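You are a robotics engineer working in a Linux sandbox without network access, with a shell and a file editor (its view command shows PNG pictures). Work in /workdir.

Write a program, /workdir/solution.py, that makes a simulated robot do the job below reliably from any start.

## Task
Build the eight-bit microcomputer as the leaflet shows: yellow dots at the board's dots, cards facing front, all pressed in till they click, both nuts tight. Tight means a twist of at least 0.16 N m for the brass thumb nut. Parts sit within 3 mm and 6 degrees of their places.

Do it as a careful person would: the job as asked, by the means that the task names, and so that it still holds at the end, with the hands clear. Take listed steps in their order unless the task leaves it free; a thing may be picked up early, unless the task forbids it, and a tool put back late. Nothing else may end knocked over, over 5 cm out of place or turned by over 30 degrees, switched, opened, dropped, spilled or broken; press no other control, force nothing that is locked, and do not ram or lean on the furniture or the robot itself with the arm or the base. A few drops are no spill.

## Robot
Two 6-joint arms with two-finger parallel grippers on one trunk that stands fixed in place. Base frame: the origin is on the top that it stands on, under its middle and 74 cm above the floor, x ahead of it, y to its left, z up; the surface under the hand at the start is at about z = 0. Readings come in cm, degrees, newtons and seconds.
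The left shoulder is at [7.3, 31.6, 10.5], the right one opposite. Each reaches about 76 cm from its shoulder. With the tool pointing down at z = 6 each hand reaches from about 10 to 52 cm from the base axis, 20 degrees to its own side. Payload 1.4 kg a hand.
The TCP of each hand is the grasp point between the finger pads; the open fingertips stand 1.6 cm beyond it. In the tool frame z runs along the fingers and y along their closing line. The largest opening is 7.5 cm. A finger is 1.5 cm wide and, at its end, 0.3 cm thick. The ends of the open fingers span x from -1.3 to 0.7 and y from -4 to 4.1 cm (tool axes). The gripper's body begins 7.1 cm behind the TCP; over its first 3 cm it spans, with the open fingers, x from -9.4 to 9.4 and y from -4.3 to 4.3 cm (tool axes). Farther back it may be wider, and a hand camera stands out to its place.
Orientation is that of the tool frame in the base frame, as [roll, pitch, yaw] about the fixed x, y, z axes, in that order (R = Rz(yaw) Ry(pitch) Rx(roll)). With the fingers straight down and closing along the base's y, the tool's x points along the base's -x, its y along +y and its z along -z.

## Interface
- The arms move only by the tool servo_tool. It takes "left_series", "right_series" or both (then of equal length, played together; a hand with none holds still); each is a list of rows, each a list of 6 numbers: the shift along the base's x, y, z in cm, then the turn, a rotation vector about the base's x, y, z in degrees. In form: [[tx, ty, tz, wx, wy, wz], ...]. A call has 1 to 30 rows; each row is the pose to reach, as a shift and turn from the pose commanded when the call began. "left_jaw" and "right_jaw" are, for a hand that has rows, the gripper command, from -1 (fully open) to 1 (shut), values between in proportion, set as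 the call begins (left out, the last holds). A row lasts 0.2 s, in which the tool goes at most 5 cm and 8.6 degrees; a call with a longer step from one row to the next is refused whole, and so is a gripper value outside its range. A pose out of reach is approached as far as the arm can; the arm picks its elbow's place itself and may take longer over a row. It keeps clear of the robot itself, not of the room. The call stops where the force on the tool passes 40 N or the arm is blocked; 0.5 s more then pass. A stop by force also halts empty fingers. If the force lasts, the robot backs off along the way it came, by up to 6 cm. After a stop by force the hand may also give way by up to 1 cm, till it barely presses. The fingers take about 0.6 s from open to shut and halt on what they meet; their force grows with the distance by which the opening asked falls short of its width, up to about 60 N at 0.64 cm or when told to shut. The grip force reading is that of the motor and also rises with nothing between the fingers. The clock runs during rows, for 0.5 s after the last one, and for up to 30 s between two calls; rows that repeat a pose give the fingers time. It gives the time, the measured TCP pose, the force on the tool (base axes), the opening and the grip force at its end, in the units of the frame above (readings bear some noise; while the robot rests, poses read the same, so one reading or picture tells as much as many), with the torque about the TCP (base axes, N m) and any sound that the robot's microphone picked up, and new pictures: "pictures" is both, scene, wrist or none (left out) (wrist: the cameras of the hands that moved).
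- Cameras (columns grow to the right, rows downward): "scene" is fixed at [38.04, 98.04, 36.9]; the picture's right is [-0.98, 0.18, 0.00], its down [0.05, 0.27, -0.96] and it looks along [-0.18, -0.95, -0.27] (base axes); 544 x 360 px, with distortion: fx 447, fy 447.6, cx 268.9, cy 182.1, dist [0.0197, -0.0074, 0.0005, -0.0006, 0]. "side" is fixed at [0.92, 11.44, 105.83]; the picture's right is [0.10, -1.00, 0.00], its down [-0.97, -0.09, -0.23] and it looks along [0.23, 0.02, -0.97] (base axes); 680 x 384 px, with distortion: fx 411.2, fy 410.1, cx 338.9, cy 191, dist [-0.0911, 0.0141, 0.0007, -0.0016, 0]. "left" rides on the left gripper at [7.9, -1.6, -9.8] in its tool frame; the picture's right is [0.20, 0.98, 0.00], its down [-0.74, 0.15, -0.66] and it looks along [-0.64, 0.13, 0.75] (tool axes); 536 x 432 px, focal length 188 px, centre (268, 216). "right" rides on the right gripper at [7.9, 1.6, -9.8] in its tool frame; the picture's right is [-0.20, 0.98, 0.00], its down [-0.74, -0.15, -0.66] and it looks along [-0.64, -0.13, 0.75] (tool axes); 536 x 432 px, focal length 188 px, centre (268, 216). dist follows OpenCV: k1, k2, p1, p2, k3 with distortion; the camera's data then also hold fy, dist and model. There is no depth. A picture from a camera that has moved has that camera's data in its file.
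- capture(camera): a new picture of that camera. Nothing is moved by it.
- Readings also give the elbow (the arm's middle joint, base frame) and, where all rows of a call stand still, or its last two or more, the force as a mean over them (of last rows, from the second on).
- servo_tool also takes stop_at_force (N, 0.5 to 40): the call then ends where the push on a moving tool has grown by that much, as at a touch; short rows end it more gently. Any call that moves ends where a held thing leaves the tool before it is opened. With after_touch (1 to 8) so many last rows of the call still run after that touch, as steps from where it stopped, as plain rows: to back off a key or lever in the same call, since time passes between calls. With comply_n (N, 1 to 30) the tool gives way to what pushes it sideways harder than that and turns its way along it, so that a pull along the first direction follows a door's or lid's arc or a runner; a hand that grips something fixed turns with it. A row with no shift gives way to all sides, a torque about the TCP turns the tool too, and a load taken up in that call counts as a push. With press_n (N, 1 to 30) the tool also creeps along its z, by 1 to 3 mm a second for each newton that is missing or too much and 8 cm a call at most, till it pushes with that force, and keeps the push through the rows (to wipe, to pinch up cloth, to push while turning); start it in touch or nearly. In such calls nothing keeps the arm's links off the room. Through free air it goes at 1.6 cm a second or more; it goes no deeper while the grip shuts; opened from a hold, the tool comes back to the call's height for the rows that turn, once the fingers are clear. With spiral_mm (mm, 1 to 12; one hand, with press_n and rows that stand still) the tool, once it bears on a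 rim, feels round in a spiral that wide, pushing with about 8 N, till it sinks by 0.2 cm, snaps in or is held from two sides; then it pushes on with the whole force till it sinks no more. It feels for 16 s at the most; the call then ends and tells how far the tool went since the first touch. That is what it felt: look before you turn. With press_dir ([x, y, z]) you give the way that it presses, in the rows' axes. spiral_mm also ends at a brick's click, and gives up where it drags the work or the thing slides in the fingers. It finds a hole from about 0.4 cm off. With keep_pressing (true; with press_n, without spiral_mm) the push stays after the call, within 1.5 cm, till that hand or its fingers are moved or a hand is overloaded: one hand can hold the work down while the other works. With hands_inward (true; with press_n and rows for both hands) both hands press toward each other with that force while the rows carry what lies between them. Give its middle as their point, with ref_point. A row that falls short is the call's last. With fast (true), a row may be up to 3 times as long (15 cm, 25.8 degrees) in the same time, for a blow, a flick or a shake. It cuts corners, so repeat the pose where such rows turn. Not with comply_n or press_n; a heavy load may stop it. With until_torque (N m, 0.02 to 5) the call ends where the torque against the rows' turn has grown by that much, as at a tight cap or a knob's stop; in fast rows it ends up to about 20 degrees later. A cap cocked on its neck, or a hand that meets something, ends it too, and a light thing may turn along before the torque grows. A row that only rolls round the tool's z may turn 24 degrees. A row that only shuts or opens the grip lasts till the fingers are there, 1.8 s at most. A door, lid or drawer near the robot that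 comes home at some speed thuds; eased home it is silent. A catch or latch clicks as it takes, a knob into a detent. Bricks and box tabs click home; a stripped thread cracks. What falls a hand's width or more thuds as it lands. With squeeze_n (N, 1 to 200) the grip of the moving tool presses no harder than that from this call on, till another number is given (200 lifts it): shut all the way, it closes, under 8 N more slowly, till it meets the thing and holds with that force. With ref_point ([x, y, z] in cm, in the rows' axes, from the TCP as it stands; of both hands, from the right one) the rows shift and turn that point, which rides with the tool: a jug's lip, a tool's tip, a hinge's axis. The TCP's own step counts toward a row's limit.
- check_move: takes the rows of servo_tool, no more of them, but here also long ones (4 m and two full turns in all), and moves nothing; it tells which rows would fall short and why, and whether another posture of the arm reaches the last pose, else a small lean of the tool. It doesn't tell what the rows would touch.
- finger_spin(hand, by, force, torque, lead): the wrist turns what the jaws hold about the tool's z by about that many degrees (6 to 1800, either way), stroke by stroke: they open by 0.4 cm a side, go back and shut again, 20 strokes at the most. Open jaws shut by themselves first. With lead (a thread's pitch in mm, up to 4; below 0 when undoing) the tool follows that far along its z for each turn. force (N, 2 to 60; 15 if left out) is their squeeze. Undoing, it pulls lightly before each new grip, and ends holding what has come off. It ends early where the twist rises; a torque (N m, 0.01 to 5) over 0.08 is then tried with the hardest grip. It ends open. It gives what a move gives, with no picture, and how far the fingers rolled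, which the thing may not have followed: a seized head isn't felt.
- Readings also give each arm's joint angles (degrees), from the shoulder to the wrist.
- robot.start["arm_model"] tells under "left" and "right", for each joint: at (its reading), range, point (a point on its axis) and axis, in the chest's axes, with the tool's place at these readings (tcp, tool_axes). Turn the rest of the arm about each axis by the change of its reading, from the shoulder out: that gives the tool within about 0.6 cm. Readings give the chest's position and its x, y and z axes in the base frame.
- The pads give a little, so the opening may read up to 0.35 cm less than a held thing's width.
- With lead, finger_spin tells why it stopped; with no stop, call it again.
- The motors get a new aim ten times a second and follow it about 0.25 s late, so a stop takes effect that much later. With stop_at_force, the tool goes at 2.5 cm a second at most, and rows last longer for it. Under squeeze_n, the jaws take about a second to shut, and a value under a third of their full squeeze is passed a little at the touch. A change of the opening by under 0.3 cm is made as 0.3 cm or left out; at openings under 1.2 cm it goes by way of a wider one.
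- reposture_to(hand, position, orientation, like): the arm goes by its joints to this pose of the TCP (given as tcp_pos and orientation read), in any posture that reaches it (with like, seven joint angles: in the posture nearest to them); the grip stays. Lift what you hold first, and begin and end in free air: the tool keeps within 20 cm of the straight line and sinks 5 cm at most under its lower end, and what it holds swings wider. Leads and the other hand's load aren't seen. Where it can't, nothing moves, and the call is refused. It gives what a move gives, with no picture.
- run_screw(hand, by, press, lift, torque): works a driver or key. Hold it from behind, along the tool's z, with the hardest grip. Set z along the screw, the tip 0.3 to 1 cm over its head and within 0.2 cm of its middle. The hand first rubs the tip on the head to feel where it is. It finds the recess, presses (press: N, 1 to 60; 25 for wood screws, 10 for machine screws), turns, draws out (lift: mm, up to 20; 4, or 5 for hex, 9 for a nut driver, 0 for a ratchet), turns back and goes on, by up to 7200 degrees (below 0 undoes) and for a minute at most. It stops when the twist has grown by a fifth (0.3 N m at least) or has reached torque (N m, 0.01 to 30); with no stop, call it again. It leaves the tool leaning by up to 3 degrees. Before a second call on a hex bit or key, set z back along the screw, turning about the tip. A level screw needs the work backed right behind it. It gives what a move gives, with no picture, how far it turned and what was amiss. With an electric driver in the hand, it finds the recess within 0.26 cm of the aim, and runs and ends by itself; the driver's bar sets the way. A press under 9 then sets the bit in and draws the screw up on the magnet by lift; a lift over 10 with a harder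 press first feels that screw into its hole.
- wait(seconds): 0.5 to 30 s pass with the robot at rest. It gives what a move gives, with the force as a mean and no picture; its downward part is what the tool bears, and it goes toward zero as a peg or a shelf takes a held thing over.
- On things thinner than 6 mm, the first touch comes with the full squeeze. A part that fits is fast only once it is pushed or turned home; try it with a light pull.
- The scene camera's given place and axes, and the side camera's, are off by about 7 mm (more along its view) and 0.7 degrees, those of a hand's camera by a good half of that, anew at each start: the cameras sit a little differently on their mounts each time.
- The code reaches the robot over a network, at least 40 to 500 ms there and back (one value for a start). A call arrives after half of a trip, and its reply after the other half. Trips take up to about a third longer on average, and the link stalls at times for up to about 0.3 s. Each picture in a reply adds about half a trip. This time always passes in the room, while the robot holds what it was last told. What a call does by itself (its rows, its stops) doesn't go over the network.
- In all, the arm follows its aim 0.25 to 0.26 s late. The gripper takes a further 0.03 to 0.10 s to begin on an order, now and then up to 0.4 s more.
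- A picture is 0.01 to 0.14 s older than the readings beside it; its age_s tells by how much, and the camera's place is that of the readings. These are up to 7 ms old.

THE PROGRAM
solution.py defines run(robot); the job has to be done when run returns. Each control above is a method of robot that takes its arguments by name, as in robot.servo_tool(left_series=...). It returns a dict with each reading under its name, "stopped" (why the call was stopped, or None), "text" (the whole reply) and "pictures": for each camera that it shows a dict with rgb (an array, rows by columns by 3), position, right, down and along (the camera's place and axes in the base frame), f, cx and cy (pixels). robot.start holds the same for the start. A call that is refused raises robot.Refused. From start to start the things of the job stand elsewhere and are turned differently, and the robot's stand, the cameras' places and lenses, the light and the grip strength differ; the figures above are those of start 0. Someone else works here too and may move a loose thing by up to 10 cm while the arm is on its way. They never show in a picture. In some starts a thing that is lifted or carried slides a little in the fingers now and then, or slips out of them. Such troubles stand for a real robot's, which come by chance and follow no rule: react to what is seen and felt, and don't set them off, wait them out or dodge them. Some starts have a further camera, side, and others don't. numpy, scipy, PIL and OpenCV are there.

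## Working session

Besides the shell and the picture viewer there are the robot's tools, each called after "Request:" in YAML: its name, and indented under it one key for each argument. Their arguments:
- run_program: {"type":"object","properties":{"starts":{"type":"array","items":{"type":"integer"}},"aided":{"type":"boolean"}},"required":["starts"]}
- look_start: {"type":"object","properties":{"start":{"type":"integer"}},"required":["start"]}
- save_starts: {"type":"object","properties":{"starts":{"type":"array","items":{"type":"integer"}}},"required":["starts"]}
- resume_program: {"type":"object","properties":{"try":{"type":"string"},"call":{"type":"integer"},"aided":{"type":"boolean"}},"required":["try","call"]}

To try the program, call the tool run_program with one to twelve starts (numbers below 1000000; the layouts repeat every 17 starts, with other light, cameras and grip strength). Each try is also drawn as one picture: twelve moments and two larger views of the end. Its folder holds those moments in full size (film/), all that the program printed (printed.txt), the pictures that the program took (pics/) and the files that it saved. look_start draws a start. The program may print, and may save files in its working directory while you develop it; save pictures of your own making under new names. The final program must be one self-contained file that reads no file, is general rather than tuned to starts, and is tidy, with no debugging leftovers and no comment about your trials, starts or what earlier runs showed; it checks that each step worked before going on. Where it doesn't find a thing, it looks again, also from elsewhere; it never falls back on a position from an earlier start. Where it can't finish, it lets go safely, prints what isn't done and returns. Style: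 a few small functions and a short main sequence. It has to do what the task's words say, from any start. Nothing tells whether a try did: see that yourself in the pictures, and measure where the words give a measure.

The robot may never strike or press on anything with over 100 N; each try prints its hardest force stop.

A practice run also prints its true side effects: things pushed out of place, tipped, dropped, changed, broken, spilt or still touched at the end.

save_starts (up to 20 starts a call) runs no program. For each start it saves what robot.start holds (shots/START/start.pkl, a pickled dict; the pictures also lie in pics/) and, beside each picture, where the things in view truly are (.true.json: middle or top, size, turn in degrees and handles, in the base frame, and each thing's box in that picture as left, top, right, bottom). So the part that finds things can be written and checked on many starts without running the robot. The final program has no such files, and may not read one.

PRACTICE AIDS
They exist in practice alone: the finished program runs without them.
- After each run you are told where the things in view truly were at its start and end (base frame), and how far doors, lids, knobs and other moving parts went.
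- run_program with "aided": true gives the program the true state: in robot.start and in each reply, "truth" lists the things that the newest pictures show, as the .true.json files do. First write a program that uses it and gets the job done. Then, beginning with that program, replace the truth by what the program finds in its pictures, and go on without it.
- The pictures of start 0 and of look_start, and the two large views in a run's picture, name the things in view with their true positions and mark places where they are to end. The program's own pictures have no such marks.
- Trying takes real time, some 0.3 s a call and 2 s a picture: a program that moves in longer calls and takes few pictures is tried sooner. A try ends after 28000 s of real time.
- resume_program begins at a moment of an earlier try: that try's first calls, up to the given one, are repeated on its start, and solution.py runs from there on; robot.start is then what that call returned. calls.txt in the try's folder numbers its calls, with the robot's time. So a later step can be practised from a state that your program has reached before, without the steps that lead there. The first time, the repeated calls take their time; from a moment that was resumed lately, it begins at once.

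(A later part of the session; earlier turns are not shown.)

Request:
run_program:
  starts: [204,206,207,212,213,215,216,217,225,236,244,245]
  aided: true

```text
start 204: the program ran to its end; ended at 2864 s after 1709 calls; force stops 1, the hardest at 40 N; side effects: none; picture: runs/042_start204/film.png
truly, at the start (base frame, cm): green main board middle [38.1, 14.7, 4.9], turned -89.0 degrees; hold-down bar middle [38.1, 32.6, 0.5], turned -96.0 degrees; white processor chip middle [29.2, -10.0, 0.8], turned -89.0 degrees; black memory chip middle [19.8, -17.1, 0.8], turned -89.0 degrees; black memory chip middle [24.4, -9.8, 0.8], turned -89.0 degrees; grey window chip middle [14.8, -10.0, 0.8], turned -89.0 degrees; purple timer chip middle [24.6, -17.0, 0.8], turned -89.0 degrees; silver clock module middle [29.4, -17.4, 0.9], turned -89.0 degrees; blue relay middle [15.0, -17.2, 1.3], turned -89.0 degrees; red circuit card middle [30.4, 45.1, 3.9], turned -75.0 degrees; yellow circuit card middle [22.3, 42.9, 3.9], turned -75.0 degrees; blue circuit card middle [38.5, 47.3, 3.9], turned -75.0 degrees; white circuit card middle [34.5, 46.2, 3.9], turned -75.0 degrees; black circuit card middle [26.4, 44.0, 3.9], turned -75.0 degrees; brass thumb nut middle [34.2, -16.5, 1.1], turned -89.0 degrees; brass thumb nut middle [34.0, -9.3, 1.1], turned -89.0 degrees
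truly, at the end (base frame, cm): green main board middle [38.2, 14.7, 4.9], turned -89.0 degrees; hold-down bar middle [38.1, 20.9, 8.5], turned -89.0 degrees; white processor chip middle [44.4, 9.0, 1.9], turned -89.0 degrees; black memory chip middle [40.4, 11.7, 1.9], turned -89.0 degrees; black memory chip middle [40.5, 5.9, 1.9], turned -89.0 degrees; grey window chip middle [36.4, 11.7, 1.9], turned -89.0 degrees; purple timer chip middle [36.5, 5.9, 1.9], turned -89.0 degrees; silver clock module middle [32.2, 11.6, 1.9], turned -89.0 degrees; blue relay middle [32.3, 5.8, 2.4], turned -89.0 degrees; red circuit card middle [43.2, 21.0, 4.9], turned -89.0 degrees; yellow circuit card middle [40.6, 20.9, 4.9], turned -89.0 degrees; blue circuit card middle [38.0, 20.9, 4.9], turned -89.0 degrees; white circuit card middle [35.4, 20.8, 4.9], turned -89.0 degrees; black circuit card middle [32.8, 20.8, 4.9], turned -89.0 degrees; brass thumb nut middle [46.2, 21.0, 9.7], turned -80.0 degrees; brass thumb nut middle [29.8, 20.8, 9.7], turned -103.0 degrees

start 206: the program ran to its end; ended at 2959 s after 1911 calls; force stops 1, the hardest at 40 N; side effects: none; picture: runs/042_start206/film.png
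truly, at the start (base frame, cm): green main board middle [34.6, 16.1, 4.9], turned -90.0 degrees; hold-down bar middle [16.8, 19.6, 0.5], turned -174.0 degrees; white processor chip middle [33.1, -9.3, 0.8], turned -93.0 degrees; black memory chip middle [23.2, -15.7, 0.8], turned -93.0 degrees; black memory chip middle [28.3, -8.7, 0.8], turned -93.0 degrees; grey window chip middle [18.7, -8.3, 0.8], turned -93.0 degrees; purple timer chip middle [28.0, -15.9, 0.8], turned -93.0 degrees; silver clock module middle [32.8, -16.7, 0.9], turned -93.0 degrees; blue relay middle [18.4, -15.5, 1.3], turned -93.0 degrees; red circuit card middle [32.6, 40.0, 3.9], turned -86.0 degrees; yellow circuit card middle [24.2, 39.4, 3.9], turned -86.0 degrees; blue circuit card middle [40.9, 40.7, 3.9], turned -86.0 degrees; white circuit card middle [36.7, 40.3, 3.9], turned -86.0 degrees; black circuit card middle [28.4, 39.7, 3.9], turned -86.0 degrees; brass thumb nut middle [37.6, -16.1, 1.1], turned -93.0 degrees; brass thumb nut middle [37.9, -8.9, 1.1], turned -93.0 degrees
truly, at the end (base frame, cm): green main board middle [34.7, 16.2, 4.9], turned -90.0 degrees; hold-down bar middle [34.7, 22.3, 8.5], turned -90.0 degrees; white processor chip middle [40.9, 10.4, 1.9], turned -90.0 degrees; black memory chip middle [36.9, 7.4, 1.9], turned -90.0 degrees; black memory chip middle [36.9, 13.2, 1.9], turned -89.0 degrees; grey window chip middle [32.9, 13.2, 1.9], turned -89.0 degrees; purple timer chip middle [32.9, 7.4, 1.9], turned -90.0 degrees; silver clock module middle [28.7, 13.2, 1.9], turned -89.0 degrees; blue relay middle [28.7, 7.4, 2.4], turned -90.0 degrees; red circuit card middle [39.9, 22.4, 4.9], turned -90.0 degrees; yellow circuit card middle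 [37.3, 22.4, 4.9], turned -90.0 degrees; blue circuit card middle [34.7, 22.3, 4.9], turned -90.0 degrees; white circuit card middle [32.1, 22.3, 4.9], turned -90.0 degrees; black circuit card middle [29.5, 22.3, 4.9], turned -90.0 degrees; brass thumb nut middle [26.5, 22.4, 9.7], turned 1.0 degrees; brass thumb nut middle [42.9, 22.4, 9.7], turned 51.0 degrees

start 207: the program ran to its end; ended at 3287 s after 2033 calls; force stops 0; side effects: none; picture: runs/042_start207/film.png
truly, at the start (base frame, cm): green main board middle [35.2, 3.7, 4.9], turned -10.0 degrees; hold-down bar middle [28.9, 24.8, 0.5], turned -94.0 degrees; white processor chip middle [40.5, -17.7, 0.8], turned -95.0 degrees; black memory chip middle [30.3, -23.6, 0.8], turned -95.0 degrees; black memory chip middle [35.7, -16.8, 0.8], turned -95.0 degrees; grey window chip middle [26.2, -16.0, 0.8], turned -95.0 degrees; purple timer chip middle [35.1, -24.0, 0.8], turned -95.0 degrees; silver clock module middle [39.8, -25.0, 0.9], turned -95.0 degrees; blue relay middle [25.5, -23.2, 1.3], turned -95.0 degrees; red circuit card middle [27.0, 36.4, 3.9], turned -82.0 degrees; yellow circuit card middle [18.7, 35.2, 3.9], turned -82.0 degrees; blue circuit card middle [35.3, 37.5, 3.9], turned -82.0 degrees; white circuit card middle [31.2, 36.9, 3.9], turned -82.0 degrees; black circuit card middle [22.8, 35.8, 3.9], turned -82.0 degrees; brass thumb nut middle [44.7, -24.7, 1.1], turned -95.0 degrees; brass thumb nut middle [45.3, -17.5, 1.1], turned -95.0 degrees
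truly, at the end (base frame, cm): green main board middle [35.2, 3.9, 4.9], turned -10.0 degrees; hold-down bar middle [29.1, 4.9, 8.5], turned 170.0 degrees; white processor chip middle [42.0, 8.9, 1.9], turned -10.0 degrees; black memory chip middle [44.2, 4.5, 1.9], turned -10.0 degrees; black memory chip middle [38.5, 5.5, 1.9], turned -10.0 degrees; grey window chip middle [37.8, 1.6, 1.9], turned -10.0 degrees; purple timer chip middle [43.5, 0.5, 1.9], turned -9.0 degrees; silver clock module middle [37.1, -2.6, 1.9], turned -10.0 degrees; blue relay middle [42.8, -3.6, 2.4], turned -10.0 degrees; red circuit card middle [30.1, 10.0, 4.9], turned -10.0 degrees; yellow circuit card middle [29.6, 7.5, 4.9], turned -10.0 degrees; blue circuit card middle [29.1, 4.9, 4.9], turned -10.0 degrees; white circuit card middle [28.7, 2.4, 4.9], turned -10.0 degrees; black circuit card middle [28.2, -0.2, 4.9], turned -10.0 degrees; brass thumb nut middle [27.7, -3.1, 9.7], turned 160.0 degrees; brass thumb nut middle [30.5, 13.0, 9.7], turned -160.0 degrees

start 212: the program ran to its end; ended at 3636 s after 2303 calls; force stops 0; side effects: none; picture: runs/042_start212/film.png
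truly, at the start (base frame, cm): green main board middle [29.2, 12.5, 4.9], turned -90.0 degrees; hold-down bar middle [47.0, 33.0, 0.5], turned 0.0 degrees; white processor chip middle [37.8, -14.9, 0.8], turned -90.0 degrees; black memory chip middle [28.1, -21.7, 0.8], turned -90.0 degrees; black memory chip middle [33.0, -14.5, 0.8], turned -90.0 degrees; grey window chip middle [23.4, -14.4, 0.8], turned -90.0 degrees; purple timer chip middle [32.9, -21.7, 0.8], turned -90.0 degrees; silver clock module middle [37.7, -22.3, 0.9], turned -90.0 degrees; blue relay middle [23.3, -21.6, 1.3], turned -90.0 degrees; red circuit card middle [30.9, 38.3, 3.9], turned -61.0 degrees; yellow circuit card middle [23.6, 34.2, 3.9], turned -61.0 degrees; blue circuit card middle [38.3, 42.3, 3.9], turned -61.0 degrees; white circuit card middle [34.6, 40.3, 3.9], turned -61.0 degrees; black circuit card middle [27.2, 36.2, 3.9], turned -61.0 degrees; brass thumb nut middle [42.5, -21.5, 1.1], turned -90.0 degrees; brass thumb nut middle [42.6, -14.3, 1.1], turned -90.0 degrees
truly, at the end (base frame, cm): green main board middle [29.4, 12.6, 4.9], turned -89.0 degrees; hold-down bar middle [29.4, 18.9, 8.5], turned -90.0 degrees; white processor chip middle [35.7, 6.9, 1.9], turned -89.0 degrees; black memory chip middle [31.8, 3.9, 1.9], turned -89.0 degrees; black memory chip middle [31.7, 9.7, 1.9], turned -90.0 degrees; grey window chip middle [27.7, 9.6, 1.9], turned -89.0 degrees; purple timer chip middle [27.8, 3.8, 1.9], turned -90.0 degrees; silver clock module middle [23.5, 9.6, 1.9], turned -91.0 degrees; blue relay middle [23.6, 3.8, 2.4], turned -89.0 degrees; red circuit card middle [34.6, 18.9, 4.9], turned -89.0 degrees; yellow circuit card middle [32.0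, 18.9, 4.9], turned -89.0 degrees; blue circuit card middle [29.4, 18.8, 4.9], turned -89.0 degrees; white circuit card middle [26.8, 18.8, 4.9], turned -89.0 degrees; black circuit card middle [24.2, 18.7, 4.9], turned -89.0 degrees; brass thumb nut middle [21.2, 18.7, 9.7], turned -135.0 degrees; brass thumb nut middle [37.6, 18.9, 9.7], turned 167.0 degrees

start 213: the program ran to its end; ended at 3185 s after 1832 calls; force stops 1, the hardest at 40 N; side effects: none; picture: runs/042_start213/film.png
truly, at the start (base frame, cm): green main board middle [32.3, -4.1, 4.9], turned -89.0 degrees; hold-down bar middle [13.2, 6.5, 0.5], turned -19.0 degrees; white processor chip middle [37.5, -28.9, 0.8], turned -83.0 degrees; black memory chip middle [28.7, -36.8, 0.8], turned -83.0 degrees; black memory chip middle [32.6, -29.1, 0.8], turned -83.0 degrees; grey window chip middle [23.1, -30.2, 0.8], turned -83.0 degrees; purple timer chip middle [33.5, -36.2, 0.8], turned -83.0 degrees; silver clock module middle [38.3, -36.2, 0.9], turned -83.0 degrees; blue relay middle [24.0, -37.3, 1.3], turned -83.0 degrees; red circuit card middle [33.1, 23.9, 3.9], turned -74.0 degrees; yellow circuit card middle [25.0, 21.6, 3.9], turned -74.0 degrees; blue circuit card middle [41.2, 26.2, 3.9], turned -74.0 degrees; white circuit card middle [37.1, 25.1, 3.9], turned -74.0 degrees; black circuit card middle [29.0, 22.8, 3.9], turned -74.0 degrees; brass thumb nut middle [43.0, -34.9, 1.1], turned -83.0 degrees; brass thumb nut middle [42.2, -27.7, 1.1], turned -83.0 degrees
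truly, at the end (base frame, cm): green main board middle [32.4, -4.1, 4.9], turned -89.0 degrees; hold-down bar middle [32.3, 2.2, 8.5], turned 91.0 degrees; white processor chip middle [38.7, -9.7, 1.9], turned -89.0 degrees; black memory chip middle [34.8, -12.8, 1.9], turned -90.0 degrees; black memory chip middle [34.6, -7.0, 1.9], turned -89.0 degrees; grey window chip middle [30.6, -7.1, 1.9], turned -89.0 degrees; purple timer chip middle [30.8, -12.9, 1.9], turned -89.0 degrees; silver clock module middle [26.4, -7.2, 1.9], turned -89.0 degrees; blue relay middle [26.6, -13.0, 2.4], turned -89.0 degrees; red circuit card middle [37.4, 2.2, 4.9], turned -89.0 degrees; yellow circuit card middle [34.8, 2.2, 4.9], turned -89.0 degrees; blue circuit card middle [32.2, 2.1, 4.9], turned -89.0 degrees; white circuit card middle [29.6, 2.0, 4.9], turned -89.0 degrees; black circuit card middle [27.0, 2.0, 4.9], turned -89.0 degrees; brass thumb nut middle [24.0, 1.9, 9.7], turned -111.0 degrees; brass thumb nut middle [40.4, 2.3, 9.7], turned 26.0 degrees

start 215: the program ran to its end; ended at 2542 s after 1612 calls; force stops 0; side effects: none; picture: runs/042_start215/film.png
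truly, at the start (base frame, cm): green main board middle [34.0, 25.0, 4.9], turned -153.0 degrees; hold-down bar middle [24.6, 45.0, 0.5], turned -95.0 degrees; white processor chip middle [31.2, 2.4, 0.8], turned -88.0 degrees; black memory chip middle [21.8, -4.8, 0.8], turned -88.0 degrees; black memory chip middle [26.3, 2.6, 0.8], turned -88.0 degrees; grey window chip middle [16.8, 2.2, 0.8], turned -88.0 degrees; purple timer chip middle [26.6, -4.6, 0.8], turned -88.0 degrees; silver clock module middle [31.5, -5.0, 0.9], turned -88.0 degrees; blue relay middle [17.1, -5.0, 1.3], turned -88.0 degrees; red circuit card middle [31.2, 56.6, 3.9], turned -76.0 degrees; yellow circuit card middle [23.0, 54.5, 3.9], turned -76.0 degrees; blue circuit card middle [39.3, 58.7, 3.9], turned -76.0 degrees; white circuit card middle [35.2, 57.6, 3.9], turned -76.0 degrees; black circuit card middle [27.1, 55.5, 3.9], turned -76.0 degrees; brass thumb nut middle [36.2, -4.0, 1.1], turned -88.0 degrees; brass thumb nut middle [35.9, 3.2, 1.1], turned -88.0 degrees
truly, at the end (base frame, cm): green main board middle [34.0, 25.1, 4.9], turned -153.0 degrees; hold-down bar middle [39.6, 27.9, 8.5], turned -152.0 degrees; white processor chip middle [31.8, 16.9, 1.9], turned -152.0 degrees; black memory chip middle [27.2, 19.1, 1.9], turned -153.0 degrees; black memory chip middle [32.4, 21.7, 1.9], turned -153.0 degrees; grey window chip middle [30.5, 25.3, 1.9], turned -152.0 degrees; purple timer chip middle [25.4, 22.6, 1.9], turned -152.0 degrees; silver clock module middle [28.6, 29.0, 1.9], turned -153.0 degrees; blue relay middle [23.5, 26.3, 2.4], turned -152.0 degrees; red circuit card middle [42.0, 23.4, 4.9], turned -153.0 degrees; yellow circuit card middle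 [40.8, 25.7, 4.9], turned -152.0 degrees; blue circuit card middle [39.5, 27.9, 4.9], turned -153.0 degrees; white circuit card middle [38.3, 30.3, 4.9], turned -153.0 degrees; black circuit card middle [37.2, 32.6, 4.9], turned -153.0 degrees; brass thumb nut middle [43.3, 20.7, 9.7], turned -96.0 degrees; brass thumb nut middle [35.8, 35.2, 9.7], turned 29.0 degrees

start 216: the program ran to its end; ended at 3071 s after 1977 calls; force stops 0; side effects: none; picture: runs/042_start216/film.png
truly, at the start (base frame, cm): green main board middle [37.3, -5.2, 4.9], turned -79.0 degrees; hold-down bar middle [15.6, 21.1, 0.5], turned -177.0 degrees; white processor chip middle [33.8, -30.8, 0.8], turned -93.0 degrees; black memory chip middle [23.9, -37.1, 0.8], turned -93.0 degrees; black memory chip middle [29.0, -30.2, 0.8], turned -93.0 degrees; grey window chip middle [19.4, -29.7, 0.8], turned -93.0 degrees; purple timer chip middle [28.7, -37.3, 0.8], turned -93.0 degrees; silver clock module middle [33.4, -38.2, 0.9], turned -93.0 degrees; blue relay middle [19.1, -36.9, 1.3], turned -93.0 degrees; red circuit card middle [41.9, 25.0, 3.9], turned -75.0 degrees; yellow circuit card middle [33.8, 22.8, 3.9], turned -75.0 degrees; blue circuit card middle [50.0, 27.1, 3.9], turned -75.0 degrees; white circuit card middle [45.9, 26.0, 3.9], turned -75.0 degrees; black circuit card middle [37.8, 23.9, 3.9], turned -75.0 degrees; brass thumb nut middle [38.3, -37.6, 1.1], turned -93.0 degrees; brass thumb nut middle [38.6, -30.4, 1.1], turned -93.0 degrees
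truly, at the end (base frame, cm): green main board middle [37.3, -5.2, 4.9], turned -79.0 degrees; hold-down bar middle [36.1, 0.9, 8.5], turned 101.0 degrees; white processor chip middle [44.5, -9.7, 1.9], turned -78.0 degrees; black memory chip middle [40.1, -7.7, 1.9], turned -80.0 degrees; black memory chip middle [41.2, -13.4, 1.9], turned -79.0 degrees; grey window chip middle [36.1, -8.5, 1.9], turned -79.0 degrees; purple timer chip middle [37.3, -14.2, 1.9], turned -78.0 degrees; silver clock module middle [32.0, -9.3, 1.9], turned -79.0 degrees; blue relay middle [33.2, -15.0, 2.4], turned -78.0 degrees; red circuit card middle [41.2, 1.9, 4.9], turned -78.0 degrees; yellow circuit card middle [38.6, 1.4, 4.9], turned -78.0 degrees; blue circuit card middle [36.1, 0.9, 4.9], turned -78.0 degrees; white circuit card middle [33.5, 0.3, 4.9], turned -78.0 degrees; black circuit card middle [31.0, -0.2, 4.9], turned -78.0 degrees; brass thumb nut middle [44.1, 2.5, 9.7], turned 138.0 degrees; brass thumb nut middle [28.0, -0.7, 9.7], turned 1.0 degrees

start 217: the program ran to its end; ended at 3363 s after 2154 calls; force stops 0; side effects: none; picture: runs/042_start217/film.png
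truly, at the start (base frame, cm): green main board middle [36.4, -6.9, 4.9], turned -88.0 degrees; hold-down bar middle [14.3, 10.1, 0.5], turned -73.0 degrees; white processor chip middle [36.4, -30.1, 0.8], turned -92.0 degrees; black memory chip middle [26.6, -36.5, 0.8], turned -92.0 degrees; black memory chip middle [31.7, -29.5, 0.8], turned -92.0 degrees; grey window chip middle [22.1, -29.2, 0.8], turned -92.0 degrees; purple timer chip middle [31.4, -36.7, 0.8], turned -92.0 degrees; silver clock module middle [36.1, -37.5, 0.9], turned -92.0 degrees; blue relay middle [21.8, -36.4, 1.3], turned -92.0 degrees; red circuit card middle [41.1, 26.3, 3.9], turned -73.0 degrees; yellow circuit card middle [33.1, 23.7, 3.9], turned -73.0 degrees; blue circuit card middle [49.1, 28.8, 3.9], turned -73.0 degrees; white circuit card middle [45.1, 27.5, 3.9], turned -73.0 degrees; black circuit card middle [37.1, 25.0, 3.9], turned -73.0 degrees; brass thumb nut middle [41.0, -36.9, 1.1], turned -92.0 degrees; brass thumb nut middle [41.3, -29.7, 1.1], turned -92.0 degrees
truly, at the end (base frame, cm): green main board middle [36.4, -6.9, 4.9], turned -88.0 degrees; hold-down bar middle [36.2, -0.8, 8.5], turned -88.0 degrees; white processor chip middle [42.9, -12.5, 1.9], turned -88.0 degrees; black memory chip middle [38.8, -9.8, 1.9], turned -88.0 degrees; black memory chip middle [39.0, -15.6, 1.9], turned -88.0 degrees; grey window chip middle [34.8, -10.0, 1.9], turned -88.0 degrees; purple timer chip middle [35.0, -15.8, 1.9], turned -88.0 degrees; silver clock module middle [30.6, -10.1, 1.9], turned -89.0 degrees; blue relay middle [30.8, -15.9, 2.4], turned -89.0 degrees; red circuit card middle [41.4, -0.5, 4.9], turned -88.0 degrees; yellow circuit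 card middle [38.8, -0.6, 4.9], turned -88.0 degrees; blue circuit card middle [36.2, -0.7, 4.9], turned -88.0 degrees; white circuit card middle [33.6, -0.8, 4.9], turned -88.0 degrees; black circuit card middle [31.0, -0.9, 4.9], turned -88.0 degrees; brass thumb nut middle [44.4, -0.4, 9.7], turned -178.0 degrees; brass thumb nut middle [28.0, -1.0, 9.7], turned -51.0 degrees

start 225: the program ran to its end; ended at 3319 s after 1798 calls; force stops 0; side effects: none; picture: runs/042_start225/film.png
truly, at the start (base frame, cm): green main board middle [29.9, 17.7, 4.9], turned -83.0 degrees; hold-down bar middle [46.4, 16.1, 0.5], turned -11.0 degrees; white processor chip middle [36.3, -8.7, 0.8], turned -88.0 degrees; black memory chip middle [26.9, -15.8, 0.8], turned -88.0 degrees; black memory chip middle [31.5, -8.5, 0.8], turned -88.0 degrees; grey window chip middle [21.9, -8.8, 0.8], turned -88.0 degrees; purple timer chip middle [31.7, -15.7, 0.8], turned -88.0 degrees; silver clock module middle [36.5, -16.1, 0.9], turned -88.0 degrees; blue relay middle [22.1, -16.0, 1.3], turned -88.0 degrees; red circuit card middle [41.2, 44.2, 3.9], turned -82.0 degrees; yellow circuit card middle [32.9, 42.9, 3.9], turned -82.0 degrees; blue circuit card middle [49.5, 45.4, 3.9], turned -82.0 degrees; white circuit card middle [45.4, 44.8, 3.9], turned -82.0 degrees; black circuit card middle [37.1, 43.5, 3.9], turned -82.0 degrees; brass thumb nut middle [41.3, -15.1, 1.1], turned -88.0 degrees; brass thumb nut middle [41.0, -7.9, 1.1], turned -88.0 degrees
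truly, at the end (base frame, cm): green main board middle [29.9, 17.8, 4.9], turned -83.0 degrees; hold-down bar middle [29.1, 24.0, 8.5], turned -83.0 degrees; white processor chip middle [36.7, 12.8, 1.9], turned -83.0 degrees; black memory chip middle [33.1, 9.4, 1.9], turned -83.0 degrees; black memory chip middle [32.4, 15.1, 1.9], turned -83.0 degrees; grey window chip middle [28.4, 14.6, 1.9], turned -83.0 degrees; purple timer chip middle [29.2, 8.9, 1.9], turned -83.0 degrees; silver clock module middle [24.3, 14.1, 1.9], turned -83.0 degrees; blue relay middle [25.0, 8.3, 2.4], turned -83.0 degrees; red circuit card middle [34.2, 24.6, 4.9], turned -83.0 degrees; yellow circuit card middle [31.7, 24.3, 4.9], turned -83.0 degrees; blue circuit card middle [29.1, 24.0, 4.9], turned -83.0 degrees; white circuit card middle [26.5, 23.6, 4.9], turned -82.0 degrees; black circuit card middle [23.9, 23.3, 4.9], turned -83.0 degrees; brass thumb nut middle [21.0, 23.0, 9.7], turned 9.0 degrees; brass thumb nut middle [37.2, 25.0, 9.7], turned -80.0 degrees

start 236: the program ran to its end; ended at 3553 s after 2178 calls; force stops 0; side effects: none; picture: runs/042_start236/film.png
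truly, at the start (base frame, cm): green main board middle [29.6, 12.9, 4.9], turned -19.0 degrees; hold-down bar middle [31.0, 34.0, 0.5], turned -100.0 degrees; white processor chip middle [26.7, -10.1, 0.8], turned -96.0 degrees; black memory chip middle [16.5, -15.9, 0.8], turned -96.0 degrees; black memory chip middle [22.0, -9.2, 0.8], turned -96.0 degrees; grey window chip middle [12.4, -8.3, 0.8], turned -96.0 degrees; purple timer chip middle [21.3, -16.4, 0.8], turned -96.0 degrees; silver clock module middle [26.0, -17.4, 0.9], turned -96.0 degrees; blue relay middle [11.7, -15.5, 1.3], turned -96.0 degrees; red circuit card middle [28.4, 46.6, 3.9], turned -76.0 degrees; yellow circuit card middle [20.3, 44.6, 3.9], turned -76.0 degrees; blue circuit card middle [36.6, 48.6, 3.9], turned -76.0 degrees; white circuit card middle [32.5, 47.6, 3.9], turned -76.0 degrees; black circuit card middle [24.3, 45.6, 3.9], turned -76.0 degrees; brass thumb nut middle [30.8, -17.1, 1.1], turned -96.0 degrees; brass thumb nut middle [31.5, -9.9, 1.1], turned -96.0 degrees
truly, at the end (base frame, cm): green main board middle [29.7, 13.0, 4.9], turned -20.0 degrees; hold-down bar middle [23.7, 15.0, 8.5], turned 160.0 degrees; white processor chip middle [37.2, 16.9, 1.9], turned -20.0 degrees; black memory chip middle [33.2, 14.0, 1.9], turned -20.0 degrees; black memory chip middle [38.7, 12.1, 1.9], turned -20.0 degrees; grey window chip middle [31.9, 10.3, 1.9], turned -19.0 degrees; purple timer chip middle [37.3, 8.3, 1.9], turned -20.0 degrees; silver clock module middle [30.5, 6.3, 1.9], turned -20.0 degrees; blue relay middle [35.9, 4.4, 2.4], turned -19.0 degrees; red circuit card middle [25.6, 19.9, 4.9], turned -20.0 degrees; yellow circuit card middle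 [24.6, 17.5, 4.9], turned -20.0 degrees; blue circuit card middle [23.8, 15.0, 4.9], turned -20.0 degrees; white circuit card middle [23.0, 12.6, 4.9], turned -20.0 degrees; black circuit card middle [22.1, 10.1, 4.9], turned -20.0 degrees; brass thumb nut middle [21.1, 7.3, 9.7], turned -108.0 degrees; brass thumb nut middle [26.6, 22.8, 9.7], turned -6.0 degrees

start 244: the program ran to its end; ended at 3310 s after 1917 calls; force stops 0; side effects: none; picture: runs/042_start244/film.png
truly, at the start (base frame, cm): green main board middle [25.3, 15.7, 4.9], turned 180.0 degrees; hold-down bar middle [28.9, 53.0, 0.5], turned -81.0 degrees; white processor chip middle [32.7, -6.7, 0.8], turned -77.0 degrees; black memory chip middle [24.9, -15.5, 0.8], turned -77.0 degrees; black memory chip middle [27.9, -7.4, 0.8], turned -77.0 degrees; grey window chip middle [18.6, -9.5, 0.8], turned -77.0 degrees; purple timer chip middle [29.5, -14.4, 0.8], turned -77.0 degrees; silver clock module middle [34.3, -13.9, 0.9], turned -77.0 degrees; blue relay middle [20.2, -16.5, 1.3], turned -77.0 degrees; red circuit card middle [35.3, 39.0, 3.9], turned -110.0 degrees; yellow circuit card middle [27.4, 41.9, 3.9], turned -110.0 degrees; blue circuit card middle [43.2, 36.1, 3.9], turned -110.0 degrees; white circuit card middle [39.3, 37.5, 3.9], turned -110.0 degrees; black circuit card middle [31.4, 40.4, 3.9], turned -110.0 degrees; brass thumb nut middle [38.9, -12.1, 1.1], turned -77.0 degrees; brass thumb nut middle [37.3, -5.1, 1.1], turned -77.0 degrees
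truly, at the end (base frame, cm): green main board middle [25.3, 15.6, 4.9], turned -179.0 degrees; hold-down bar middle [31.4, 15.7, 8.5], turned -179.0 degrees; white processor chip middle [19.5, 9.3, 1.9], turned -179.0 degrees; black memory chip middle [22.3, 13.3, 1.9], turned -179.0 degrees; black memory chip middle [16.5, 13.3, 1.9], turned -179.0 degrees; grey window chip middle [22.2, 17.3, 1.9], turned -179.0 degrees; purple timer chip middle [16.5, 17.2, 1.9], turned -179.0 degrees; silver clock module middle [22.2, 21.5, 1.9], turned -179.0 degrees; blue relay middle [16.4, 21.5, 2.4], turned -179.0 degrees; red circuit card middle [31.6, 10.5, 4.9], turned -179.0 degrees; yellow circuit card middle [31.5, 13.1, 4.9], turned -179.0 degrees; blue circuit card middle [31.5, 15.7, 4.9], turned -179.0 degrees; white circuit card middle [31.4, 18.3, 4.9], turned -179.0 degrees; black circuit card middle [31.4, 20.9, 4.9], turned -179.0 degrees; brass thumb nut middle [31.6, 7.5, 9.7], turned -151.0 degrees; brass thumb nut middle [31.3, 23.9, 9.7], turned -94.0 degrees

start 245: the program ran to its end; ended at 1681 s after 1089 calls; force stops 0; side effects: none; picture: runs/042_start245/film.png
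truly, at the start (base frame, cm): green main board middle [31.0, 21.5, 4.9], turned 14.0 degrees; hold-down bar middle [38.1, 38.9, 0.5], turned -76.0 degrees; white processor chip middle [29.0, -0.2, 0.8], turned -89.0 degrees; black memory chip middle [19.6, -7.3, 0.8], turned -89.0 degrees; black memory chip middle [24.2, 0.0, 0.8], turned -89.0 degrees; grey window chip middle [14.6, -0.2, 0.8], turned -89.0 degrees; purple timer chip middle [24.4, -7.1, 0.8], turned -89.0 degrees; silver clock module middle [29.2, -7.6, 0.9], turned -89.0 degrees; blue relay middle [14.8, -7.4, 1.3], turned -89.0 degrees; red circuit card middle [19.8, 54.3, 3.9], turned -78.0 degrees; yellow circuit card middle [11.6, 52.6, 3.9], turned -78.0 degrees; blue circuit card middle [28.1, 56.0, 3.9], turned -78.0 degrees; white circuit card middle [24.0, 55.2, 3.9], turned -78.0 degrees; black circuit card middle [15.7, 53.4, 3.9], turned -78.0 degrees; brass thumb nut middle [33.9, -6.7, 1.1], turned -89.0 degrees; brass thumb nut middle [33.8, 0.5, 1.1], turned -89.0 degrees
truly, at the end (base frame, cm): green main board middle [31.0, 21.5, 4.9], turned 14.0 degrees; hold-down bar middle [38.1, 38.9, 0.5], turned -76.0 degrees; white processor chip middle [35.1, 28.9, 1.9], turned 14.0 degrees; black memory chip middle [33.4, 24.4, 1.9], turned 14.0 degrees; black memory chip middle [39.0, 25.8, 1.9], turned 15.0 degrees; grey window chip middle [34.4, 20.5, 1.9], turned 14.0 degrees; purple timer chip middle [40.0, 21.9, 1.9], turned 14.0 degrees; silver clock module middle [35.4, 16.4, 1.9], turned 16.0 degrees; blue relay middle [41.0, 17.8, 2.4], turned 15.0 degrees; red circuit card middle [18.7, 53.7, 3.9], turned -63.0 degrees; yellow circuit card middle [12.7, 50.7, 3.9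], turned -63.0 degrees; blue circuit card middle [27.7, 58.3, 3.9], turned -63.0 degrees; white circuit card middle [24.0, 56.3, 3.9], turned -63.0 degrees; black circuit card middle [16.4, 52.6, 3.9], turned -63.0 degrees; brass thumb nut middle [34.0, -6.7, 1.1], turned -89.0 degrees; brass thumb nut middle [33.8, 0.5, 1.1], turned -89.0 degrees
Stopped: the fingers missed the red card. Not fitted: red card, yellow card, blue card, white card, black card, bar, back nut, front nut.
```

```bash
cd /workdir; cp prog.py solution.py; grep "SETBACK\|DEAF\|came_along True" runs/042_*/log.txt | cut -c6-150; echo; grep -n "FIT red" runs/042_start245/log.txt; awk '/FIT red/{f=1} f' runs/042_start245/log.txt | head -120 | cut -c1-190
```

```text
042_start204/log.txt:[444] SETBACK the right arm was stopped in row 4 (right hand): the force on the tool passed its limit at 40 N (the readings 
042_start206/log.txt:[571]   DEAF on purpose
042_start206/log.txt:[578] SETBACK the clock did not click
042_start206/log.txt:[611]   came_along True q 0.52
042_start206/log.txt:[809] SETBACK the left arm was stopped in row 3 (left hand): the force on the tool passed its limit at 40 N (the readings ar
042_start207/log.txt:[359] SETBACK the right arm was stopped in row 5 (right hand): the arm was blocked (hand on something outside); the commande
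042_start212/log.txt:[135] SETBACK the processor did not click
042_start212/log.txt:[458]   DEAF on purpose
042_start212/log.txt:[459]   DEAF on purpose
042_start212/log.txt:[488]   DEAF on purpose
042_start212/log.txt:[494] SETBACK the second memory chip did not click
042_start212/log.txt:[547]   came_along True q 0.48
042_start213/log.txt:[594]   DEAF on purpose
042_start213/log.txt:[626] SETBACK the clock did not click
042_start213/log.txt:[657]   came_along True q 0.51
042_start213/log.txt:[1013] SETBACK the left arm was stopped in row 3 (left hand): the force on the tool passed its limit at 40 N (the readings a
042_start213/log.txt:[1186] SETBACK the back nut is not where it should be
042_start216/log.txt:[606]   DEAF on purpose
042_start216/log.txt:[612] SETBACK the timer did not click
042_start216/log.txt:[646]   came_along True q 0.44
042_start217/log.txt:[333]   DEAF on purpose
042_start217/log.txt:[340] SETBACK the second memory chip did not click
042_start217/log.txt:[371]   came_along True q 0.45
042_start217/log.txt:[1308] SETBACK the bar is not where it should be
042_start225/log.txt:[613]   DEAF on purpose
042_start225/log.txt:[618] SETBACK the right arm was stopped in row 4 (right hand): the arm was blocked (hand on something outside); the commande
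042_start225/log.txt:[648]   came_along True q 0.47
042_start236/log.txt:[326] SETBACK the second memory chip is not where it should be
042_start244/log.txt:[524]   DEAF on purpose
042_start244/log.txt:[541] SETBACK the timer did not click
042_start244/log.txt:[577]   came_along True q 0.45
042_start245/log.txt:[505]   DEAF on purpose
042_start245/log.txt:[526] SETBACK the timer did not click
042_start245/log.txt:[557]   came_along True q 0.45
042_start245/log.txt:[815] SETBACK the fingers missed the red card
042_start245/log.txt:[845] SETBACK the fingers missed the red card
042_start245/log.txt:[877] SETBACK the fingers missed the red card
042_start245/log.txt:[906] SETBACK the fingers missed the red card
042_start245/log.txt:[940] SETBACK the fingers missed the red card
042_start245/log.txt:[969] SETBACK the fingers missed the red card
042_start245/log.txt:[997] SETBACK the fingers missed the red card
042_start245/log.txt:[1027] SETBACK the fingers missed the red card
042_start245/log.txt:[1058] SETBACK the fingers missed the red card
042_start245/log.txt:[1083] SETBACK the fingers missed the red card

441:[764] FIT red card real 1150 cpu 132
470:[822] FIT red card real 1210 cpu 140
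487:[852] FIT red card real 1243 cpu 147
504:[884] FIT red card real 1281 cpu 154
519:[913] FIT red card real 1320 cpu 161
536:[947] FIT red card real 1358 cpu 168
551:[976] FIT red card real 1390 cpu 175
568:[1004] FIT red card real 1428 cpu 182
585:[1034] FIT red card real 1463 cpu 190
600:[1065] FIT red card real 1501 cpu 198
[764] FIT red card real 1150 cpu 132
[766]    hindrance left [-48.33 -42.38 146.18  65.74  70.73 114.71] 54 left hand would fall short: row 10, 16 (row 10: the arm would meet the robot's body; short by 1.5 cm and 2.0 degrees; n
[770]  plan red card left tilt 5 [ 67.91   0.7  114.6   54.43  89.48 -37.18] [ 17.89  54.68   0.85   5.28  -1.64 -56.56] 1.6s
[773]    opening +2.8
[775]     see rack  w 0.31 q 0.45 3 [-0.29 -0.05  0.09 -4.   -0.44  1.35]
[776]  grip
[778]     see rack  w 0.28 q 0.41  [ 0.07  0.21 -0.03  0.22  0.09 -0.48]
[780]    settle 2 [-0.01  0.02 -0.08] [-0.19  0.2   0.03] bias [-0.13 -0.18  0.13  0.12  0.09 -0.25]
[784]    settle 4 [-0.06  0.07 -0.03] [ 0.01  0.27 -0.17] bias [ 0.04 -0.4   0.39 -0.    0.07 -0.02]
[785]     see rack  w 0.24 q 0.41  [-0.05 -0.17  0.    0.04 -0.1   0.4 ]
[787]    grip 0.71 57.7
[787]  swivel
[790]    opening +2.8
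[794]  plan red card left tilt 5 [ 50.51 -11.17 125.95  54.65  84.45 106.29] None 0.8s
[797]    opening +2.8
[799]     see rack  w 0.22 q 0.30 3 [-0.12 -0.04 -0.69 -3.96  0.72 -3.12]
[799]  grip
[801]     see rack  w 0.20 q 0.35  [ 0.03  0.08 -0.05 -0.27  0.25  0.1 ]
[803]    settle 2 [-0.03  0.07 -0.14] [ 0.2  -0.3  -0.09] bias [ 0.04 -0.4   0.39 -0.    0.07 -0.02]
[805]    settle 2 [0.01 0.07 0.  ] [ 0.06 -0.21  0.22] bias [ 0.04 -0.4   0.39 -0.    0.07 -0.02]
[806]     see rack  w 0.15 q 0.29  [-0.18 -0.1   0.05 -0.19 -0.37  0.34]
[812]    settle 6 [0.08 0.03 0.01] [-0.3   0.17  0.17] bias [-0.12 -0.7   0.55 -0.28 -0.18 -0.07]
[813]     see rack  w 0.18 q 0.32  [ 0.02  0.    0.   -0.07 -0.27 -0.04]
[815]    grip 0.0 44.5
[815] SETBACK the fingers missed the red card
[815]  recover
[819]  locate
[822]   confirm rack ['0.22/0.27', '0.22/0.27', '0.08/0.07', '0.11/0.12', '0.16/0.16'] [ 18.06  55.15   0.03   0.48   1.34 -60.02]
[822]     see rack  w 0.25 q 0.27 1 [-0.    0.    0.    0.04 -0.   -0.  ]
[822] FIT red card real 1210 cpu 140
[824]  plan red card left tilt 5 [ 49.44  -6.9  123.85  56.44  83.16 108.23] None 2.2s
[826]    opening +2.8
[828]     see rack  w 0.22 q 0.35 3 [-0.25  0.18  0.14  0.05  1.29 -0.13]
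[829]  grip
[831]     see rack  w 0.21 q 0.34  [ 0.03 -0.02 -0.03 -0.07  0.03  0.17]
[833]    settle 2 [ 0.12  0.15 -0.18] [-0.07 -0.17  0.23] bias [0. 0. 0. 0. 0. 0.]
[837]    settle 4 [-0.01 -0.07  0.04] [ 0.06 -0.15  0.02] bias [-0.22 -0.76  0.58 -0.02 -0.22 -0.31]
[838]     see rack  w 0.15 q 0.26  [-0.14 -0.07  0.04 -0.18 -0.59  0.2 ]
[842]    settle 4 [0.04 0.02 0.03] [0.28 0.07 0.28] bias [-0.1  -0.61  0.33  0.05 -0.07  0.01]
[843]     see rack  w 0.17 q 0.33  [ 0.01 -0.    0.02  0.21 -0.31  0.04]
[845]    grip 0.0 45.1
[845] SETBACK the fingers missed the red card
[845]  recover
[849]  locate
[852]   confirm rack ['0.22/0.27', '0.22/0.27', '0.15/0.13', '0.22/0.27', '0.13/0.13'] [ 18.07  55.08   0.07  -0.03   1.12 -60.04]
[852]     see rack  w 0.25 q 0.27 1 [ 0.   -0.    0.   -0.02 -0.06 -0.  ]
[852] FIT red card real 1243 cpu 147
[854]  plan red card left tilt 5 [ 49.57  -6.5  123.23  57.14  83.36 108.35] None 2.9s
[856]    opening +2.8
[858]     see rack  w 0.22 q 0.34 3 [-0.29  0.22  0.09  0.39  1.68  0.02]
[859]  grip
[861]     see rack  w 0.20 q 0.34  [ 0.03 -0.02 -0.07  0.02 -0.    0.07]
[863]    settle 2 [ 0.07  0.16 -0.15] [ 0.26 -0.37  0.24] bias [0. 0. 0. 0. 0. 0.]
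[869]    settle 6 [ 0.   -0.02 -0.09] [ 0.03 -0.03  0.08] bias [-0.24 -0.63  0.45 -0.07 -0.31 -0.34]
[870]     see rack  w 0.15 q 0.27  [-0.15 -0.05  0.03 -0.16 -0.33  0.14]
[874]    settle 4 [0.04 0.02 0.1 ] [0.13 0.06 0.08] bias [-0.37 -0.59  0.09  0.24 -0.34 -0.55]
[875]     see rack  w 0.17 q 0.30  [ 0.03 -0.03  0.02 -0.04 -0.34  0.01]
[877]    grip 0.0 44.3
[877] SETBACK the fingers missed the red card
[877]  recover
[881]  locate
[884]   confirm rack ['0.22/0.28', '0.22/0.28', '0.14/0.14', '0.13/0.13', '0.17/0.16'] [ 18.12  55.06   0.04   0.17   1.   -60.05]
[884]     see rack  w 0.25 q 0.28 1 [ 0.   -0.    0.   -0.01 -0.03 -0.  ]
[884] FIT red card real 1281 cpu 154
[886]  plan red card left tilt 15 [ 42.6   -8.74 128.37  51.68  73.22 101.87] None 2.9s
[888]    opening +2.8
[890]     see rack  w 0.19 q 0.30 3 [-0.19  0.2   0.09  0.13 -0.18 -0.8 ]
[891]  grip
[893]     see rack  w 0.17 q 0.29  [-0.11 -0.13 -0.04 -0.17 -0.08  0.4 ]
[895]    settle 2 [ 0.1   0.15 -0.18] [ 0.41 -0.1   0.41] bias [0. 0. 0. 0. 0. 0.]
[903]    settle 8 [ 0.02 -0.04  0.1 ] [0.02 0.07 0.15] bias [-0.03 -0.91  0.4  -0.01 -0.21 -0.05]
[904]     see rack  w 0.15 q 0.27  [-0.05  0.07  0.05  0.    0.25  0.06]
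[906]    grip 0.0 44.7
[906] SETBACK the fingers missed the red card
[906]  recover
[910]  locate
[913]   confirm rack ['0.22/0.28', '0.22/0.28', '0.09/0.06', '0.22/0.28', '0.15/0.12'] [ 18.09  55.09   0.05   0.04   1.19 -59.97]
[913]     see rack  w 0.25 q 0.27 1 [-0.   -0.    0.   -0.    0.01  0.  ]
[913] FIT red card real 1320 cpu 161
[915]  plan red card left tilt 5 [ 49.37  -6.59 123.35  56.95  83.09 108.09] None 2.5s
[917]    opening +2.8
[919]     see rack  w 0.22 q 0.32 3 [-0.24  0.21  0.09  0.33  0.73 -0.24]
[920]  grip
[922]     see rack  w 0.21 q 0.34  [ 0.01 -0.02 -0.07 -0.11  0.41  0.11]
[924]    settle 2 [ 0.03  0.09 -0.11] [ 0.28 -0.31  0.18] bias [0. 0. 0. 0. 0. 0.]
[928]    settle 4 [ 0.01 -0.07  0.02] [ 0.07  0.03 -0.08] bias [-0.1  -0.67  0.26  0.27 -0.17 -0.38]
[929]     see rack  w 0.15 q 0.28  [-0.15 -0.09  0.03 -0.12  0.04  0.37]
[937]    settle 8 [-0.08  0.04 -0.04] [ 0.13 -0.03 -0.03] bias [ 0.1  -0.73  0.39  0.08 -0.15 -0.11]
[938]     see rack  w 0.17 q 0.33  [ 0.    0.02  0.02  0.04 -0.42 -0.02]
[940]    grip 0.0 44.4
[940] SETBACK the fingers missed the red card
[940]  recover
[944]  locate
[947]   confirm rack ['0.23/0.28', '0.22/0.28', '0.14/0.15', '0.13/0.13', '0.10/0.12'] [ 18.14  55.07   0.     0.11   0.91 -60.07]
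[947]     see rack  w 0.26 q 0.28 1 [ 0.   -0.    0.   -0.01 -0.04 -0.  ]
[947] FIT red card real 1358 cpu 168
[949]  plan red card left tilt 15 [ 42.64  -8.67 128.33  51.64  73.21 101.92] None 2.5s
[951]    opening +2.8
[953]     see rack  w 0.20 q 0.34 3 [-0.17  0.18  0.09  0.   -0.1  -0.79]
[954]  grip
[956]     see rack  w 0.18 q 0.31  [-0.1  -0.15 -0.06 -0.05 -0.1   0.49]
[958]    settle 2 [ 0.08  0.1  -0.09] [ 0.23 -0.13  0.3 ] bias [0. 0. 0. 0. 0. 0.]
[966]    settle 8 [ 0.05 -0.07  0.09] [-0.06  0.05 -0.25] bias [-0.11 -0.66  0.52 -0.19 -0.08 -0.29]
[967]     see rack  w 0.15 q 0.28  [-0.06  0.06  0.05 -0.04  0.25 -0.04]
[969]    grip 0.0 44.4
[969] SETBACK the fingers missed the red card
[969]  recover
[973]  locate
[976]   confirm rack ['0.22/0.28', '0.22/0.28', '0.14/0.12', '0.10/0.12', '0.13/0.13'] [ 18.15  55.05   0.04  -0.02   0.83 -60.1 ]
[976]     see rack  w 0.25 q 0.28 1 [ 0.  0.  0. -0. -0. -0.]
[976] FIT red card real 1390 cpu 175
[978]  plan red card left tilt 5 [ 49.52  -6.63 123.31  57.02  83.37 108.35] None 2.9s
[980]    opening +2.8
[982]     see rack  w 0.22 q 0.34 3 [-0.29  0.22  0.05  0.29  1.53 -0.1 ]
[983]  grip
[985]     see rack  w 0.20 q 0.33  [ 0.05 -0.06 -0.03 -0.1   0.09  0.21]
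[987]    settle 2 [ 0.06  0.17 -0.03] [ 0.1  -0.35  0.22] bias [0. 0. 0. 0. 0. 0.]
[991]    settle 4 [-0.05  0.05  0.03] [ 0.06 -0.02  0.05] bias [-0.01 -0.42  0.17  0.14 -0.21 -0.23]
[992]     see rack  w 0.15 q 0.30  [-0.19 -0.04  0.07 -0.1  -0.26  0.2 ]
[994]    settle 2 [ 0.01 -0.06  0.07] [ 0.19 -0.06 -0.27] bias [-0.01 -0.42  0.17  0.14 -0.21 -0.23]
```

```bash
cd /workdir && cat show.py | head -30; python show.py 042_start245 cols=3 z=1 775 785 799 806 813 822; sed -n 780,800p runs/042_start245/calls.txt | cut -c1-260
```

```text
# show.py RUN n1 n2 ... : pictures with the fits logged at these calls
from data import *
from dev import draw
import sys
d=glob.glob('/workdir/runs/'+sys.argv[1])[0]
D,S=snaps(d);S={s['n']:s for s in S};last={s['side']:s for s in S.values()}
b=Bench.__new__(Bench);b.board,b.tray,b.parts=make_board(),make_tray(),make_parts();b.rack=Rack([p for p in b.parts if p.kind=='card']);b.stands=[b.board,b.tray,b.rack]
TH={t.name:t for t in b.stands+b.parts}
args=sys.argv[2:];z=1.5;crop=(0,0,536,262);raw=False;cols=2
ims=[]
for a in args:
    if a.startswith('z='): z=float(a[2:]);continue
    if a.startswith('cols='): cols=int(a[5:]);continue
    if a.startswith('crop='): crop=tuple(int(x) for x in a[5:].split(','));continue
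    if a=='raw': raw=not raw;continue
    n=int(a);s=S[n];im=(image(s['file'])*last[s['side']]['gain']).clip(0,255)
    arm=arm_of(d,dict(s,mount=last[s['side']]['mount']));hid=arm.hidden()
    out=cv2.resize(np.ascontiguousarray(im.astype(np.uint8)[...,::-1]),None,fx=z,fy=z,interpolation=cv2.INTER_CUBIC)
    for f in D['fits']:
        if f['n']!=n or raw: continue
        t=TH[f['name']];own=list(t.solids)
        for k,L in f['on'].items(): own+=moved(TH[k].solids,L)
        m=Model(own,t.step);T=f['T'];pts,o,step=m.edges(T,hid)
        if not len(pts): continue
        uv,nn,w=nearest_edges(im,T,pts,o,step,1);r=((uv-pixels(apply(T,pts)))*nn).sum(1);w=w/(1+(r/.45)**2)**2
        for p,k in zip((pixels(apply(T,pts))+.5)*z-.5,w): cv2.circle(out,tuple(int(round(a*16)) for a in p),10,((255,255,0) if f['kind']=='stand' else (0,255,0)) if k>.3 else (0,0,255),-1,cv2.LINE_AA,4)
    out=np.ascontiguousarray(out[int(crop[1]*z):int(crop[3]*z),int(crop[0]*z):int(crop[2]*z)][::-1,::-1])
    cv2.putText(out,str(n),(3,14),0,.5,(0,255,255),1);ims.append(out)
H=max(i.shape[0] for i in ims);W=max(i.shape[1] for i in ims)
ims=[cv2.copyMakeBorder(i,0,H-i.shape[0],0,W-i.shape[1],cv2.BORDER_CONSTANT) for i in ims]
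780 1133.7 s servo_tool
781 1133.8 s check_move
782 1136.1 s servo_tool
783 1136.2 s check_move
784 1138.4 s servo_tool
785 1138.5 s capture
786 1140.0 s servo_tool
787 1142.2 s servo_tool
788 1147.7 s servo_tool
789 1149.3 s servo_tool
790 1150.5 s servo_tool
791 1152.2 s servo_tool
792 1154.2 s servo_tool
793 1154.7 s check_move
794 1154.8 s check_move
795 1160.5 s servo_tool
796 1166.0 s servo_tool
797 1169.6 s servo_tool
798 1171.0 s servo_tool
799 1171.1 s capture
800 1173.5 s servo_tool
```

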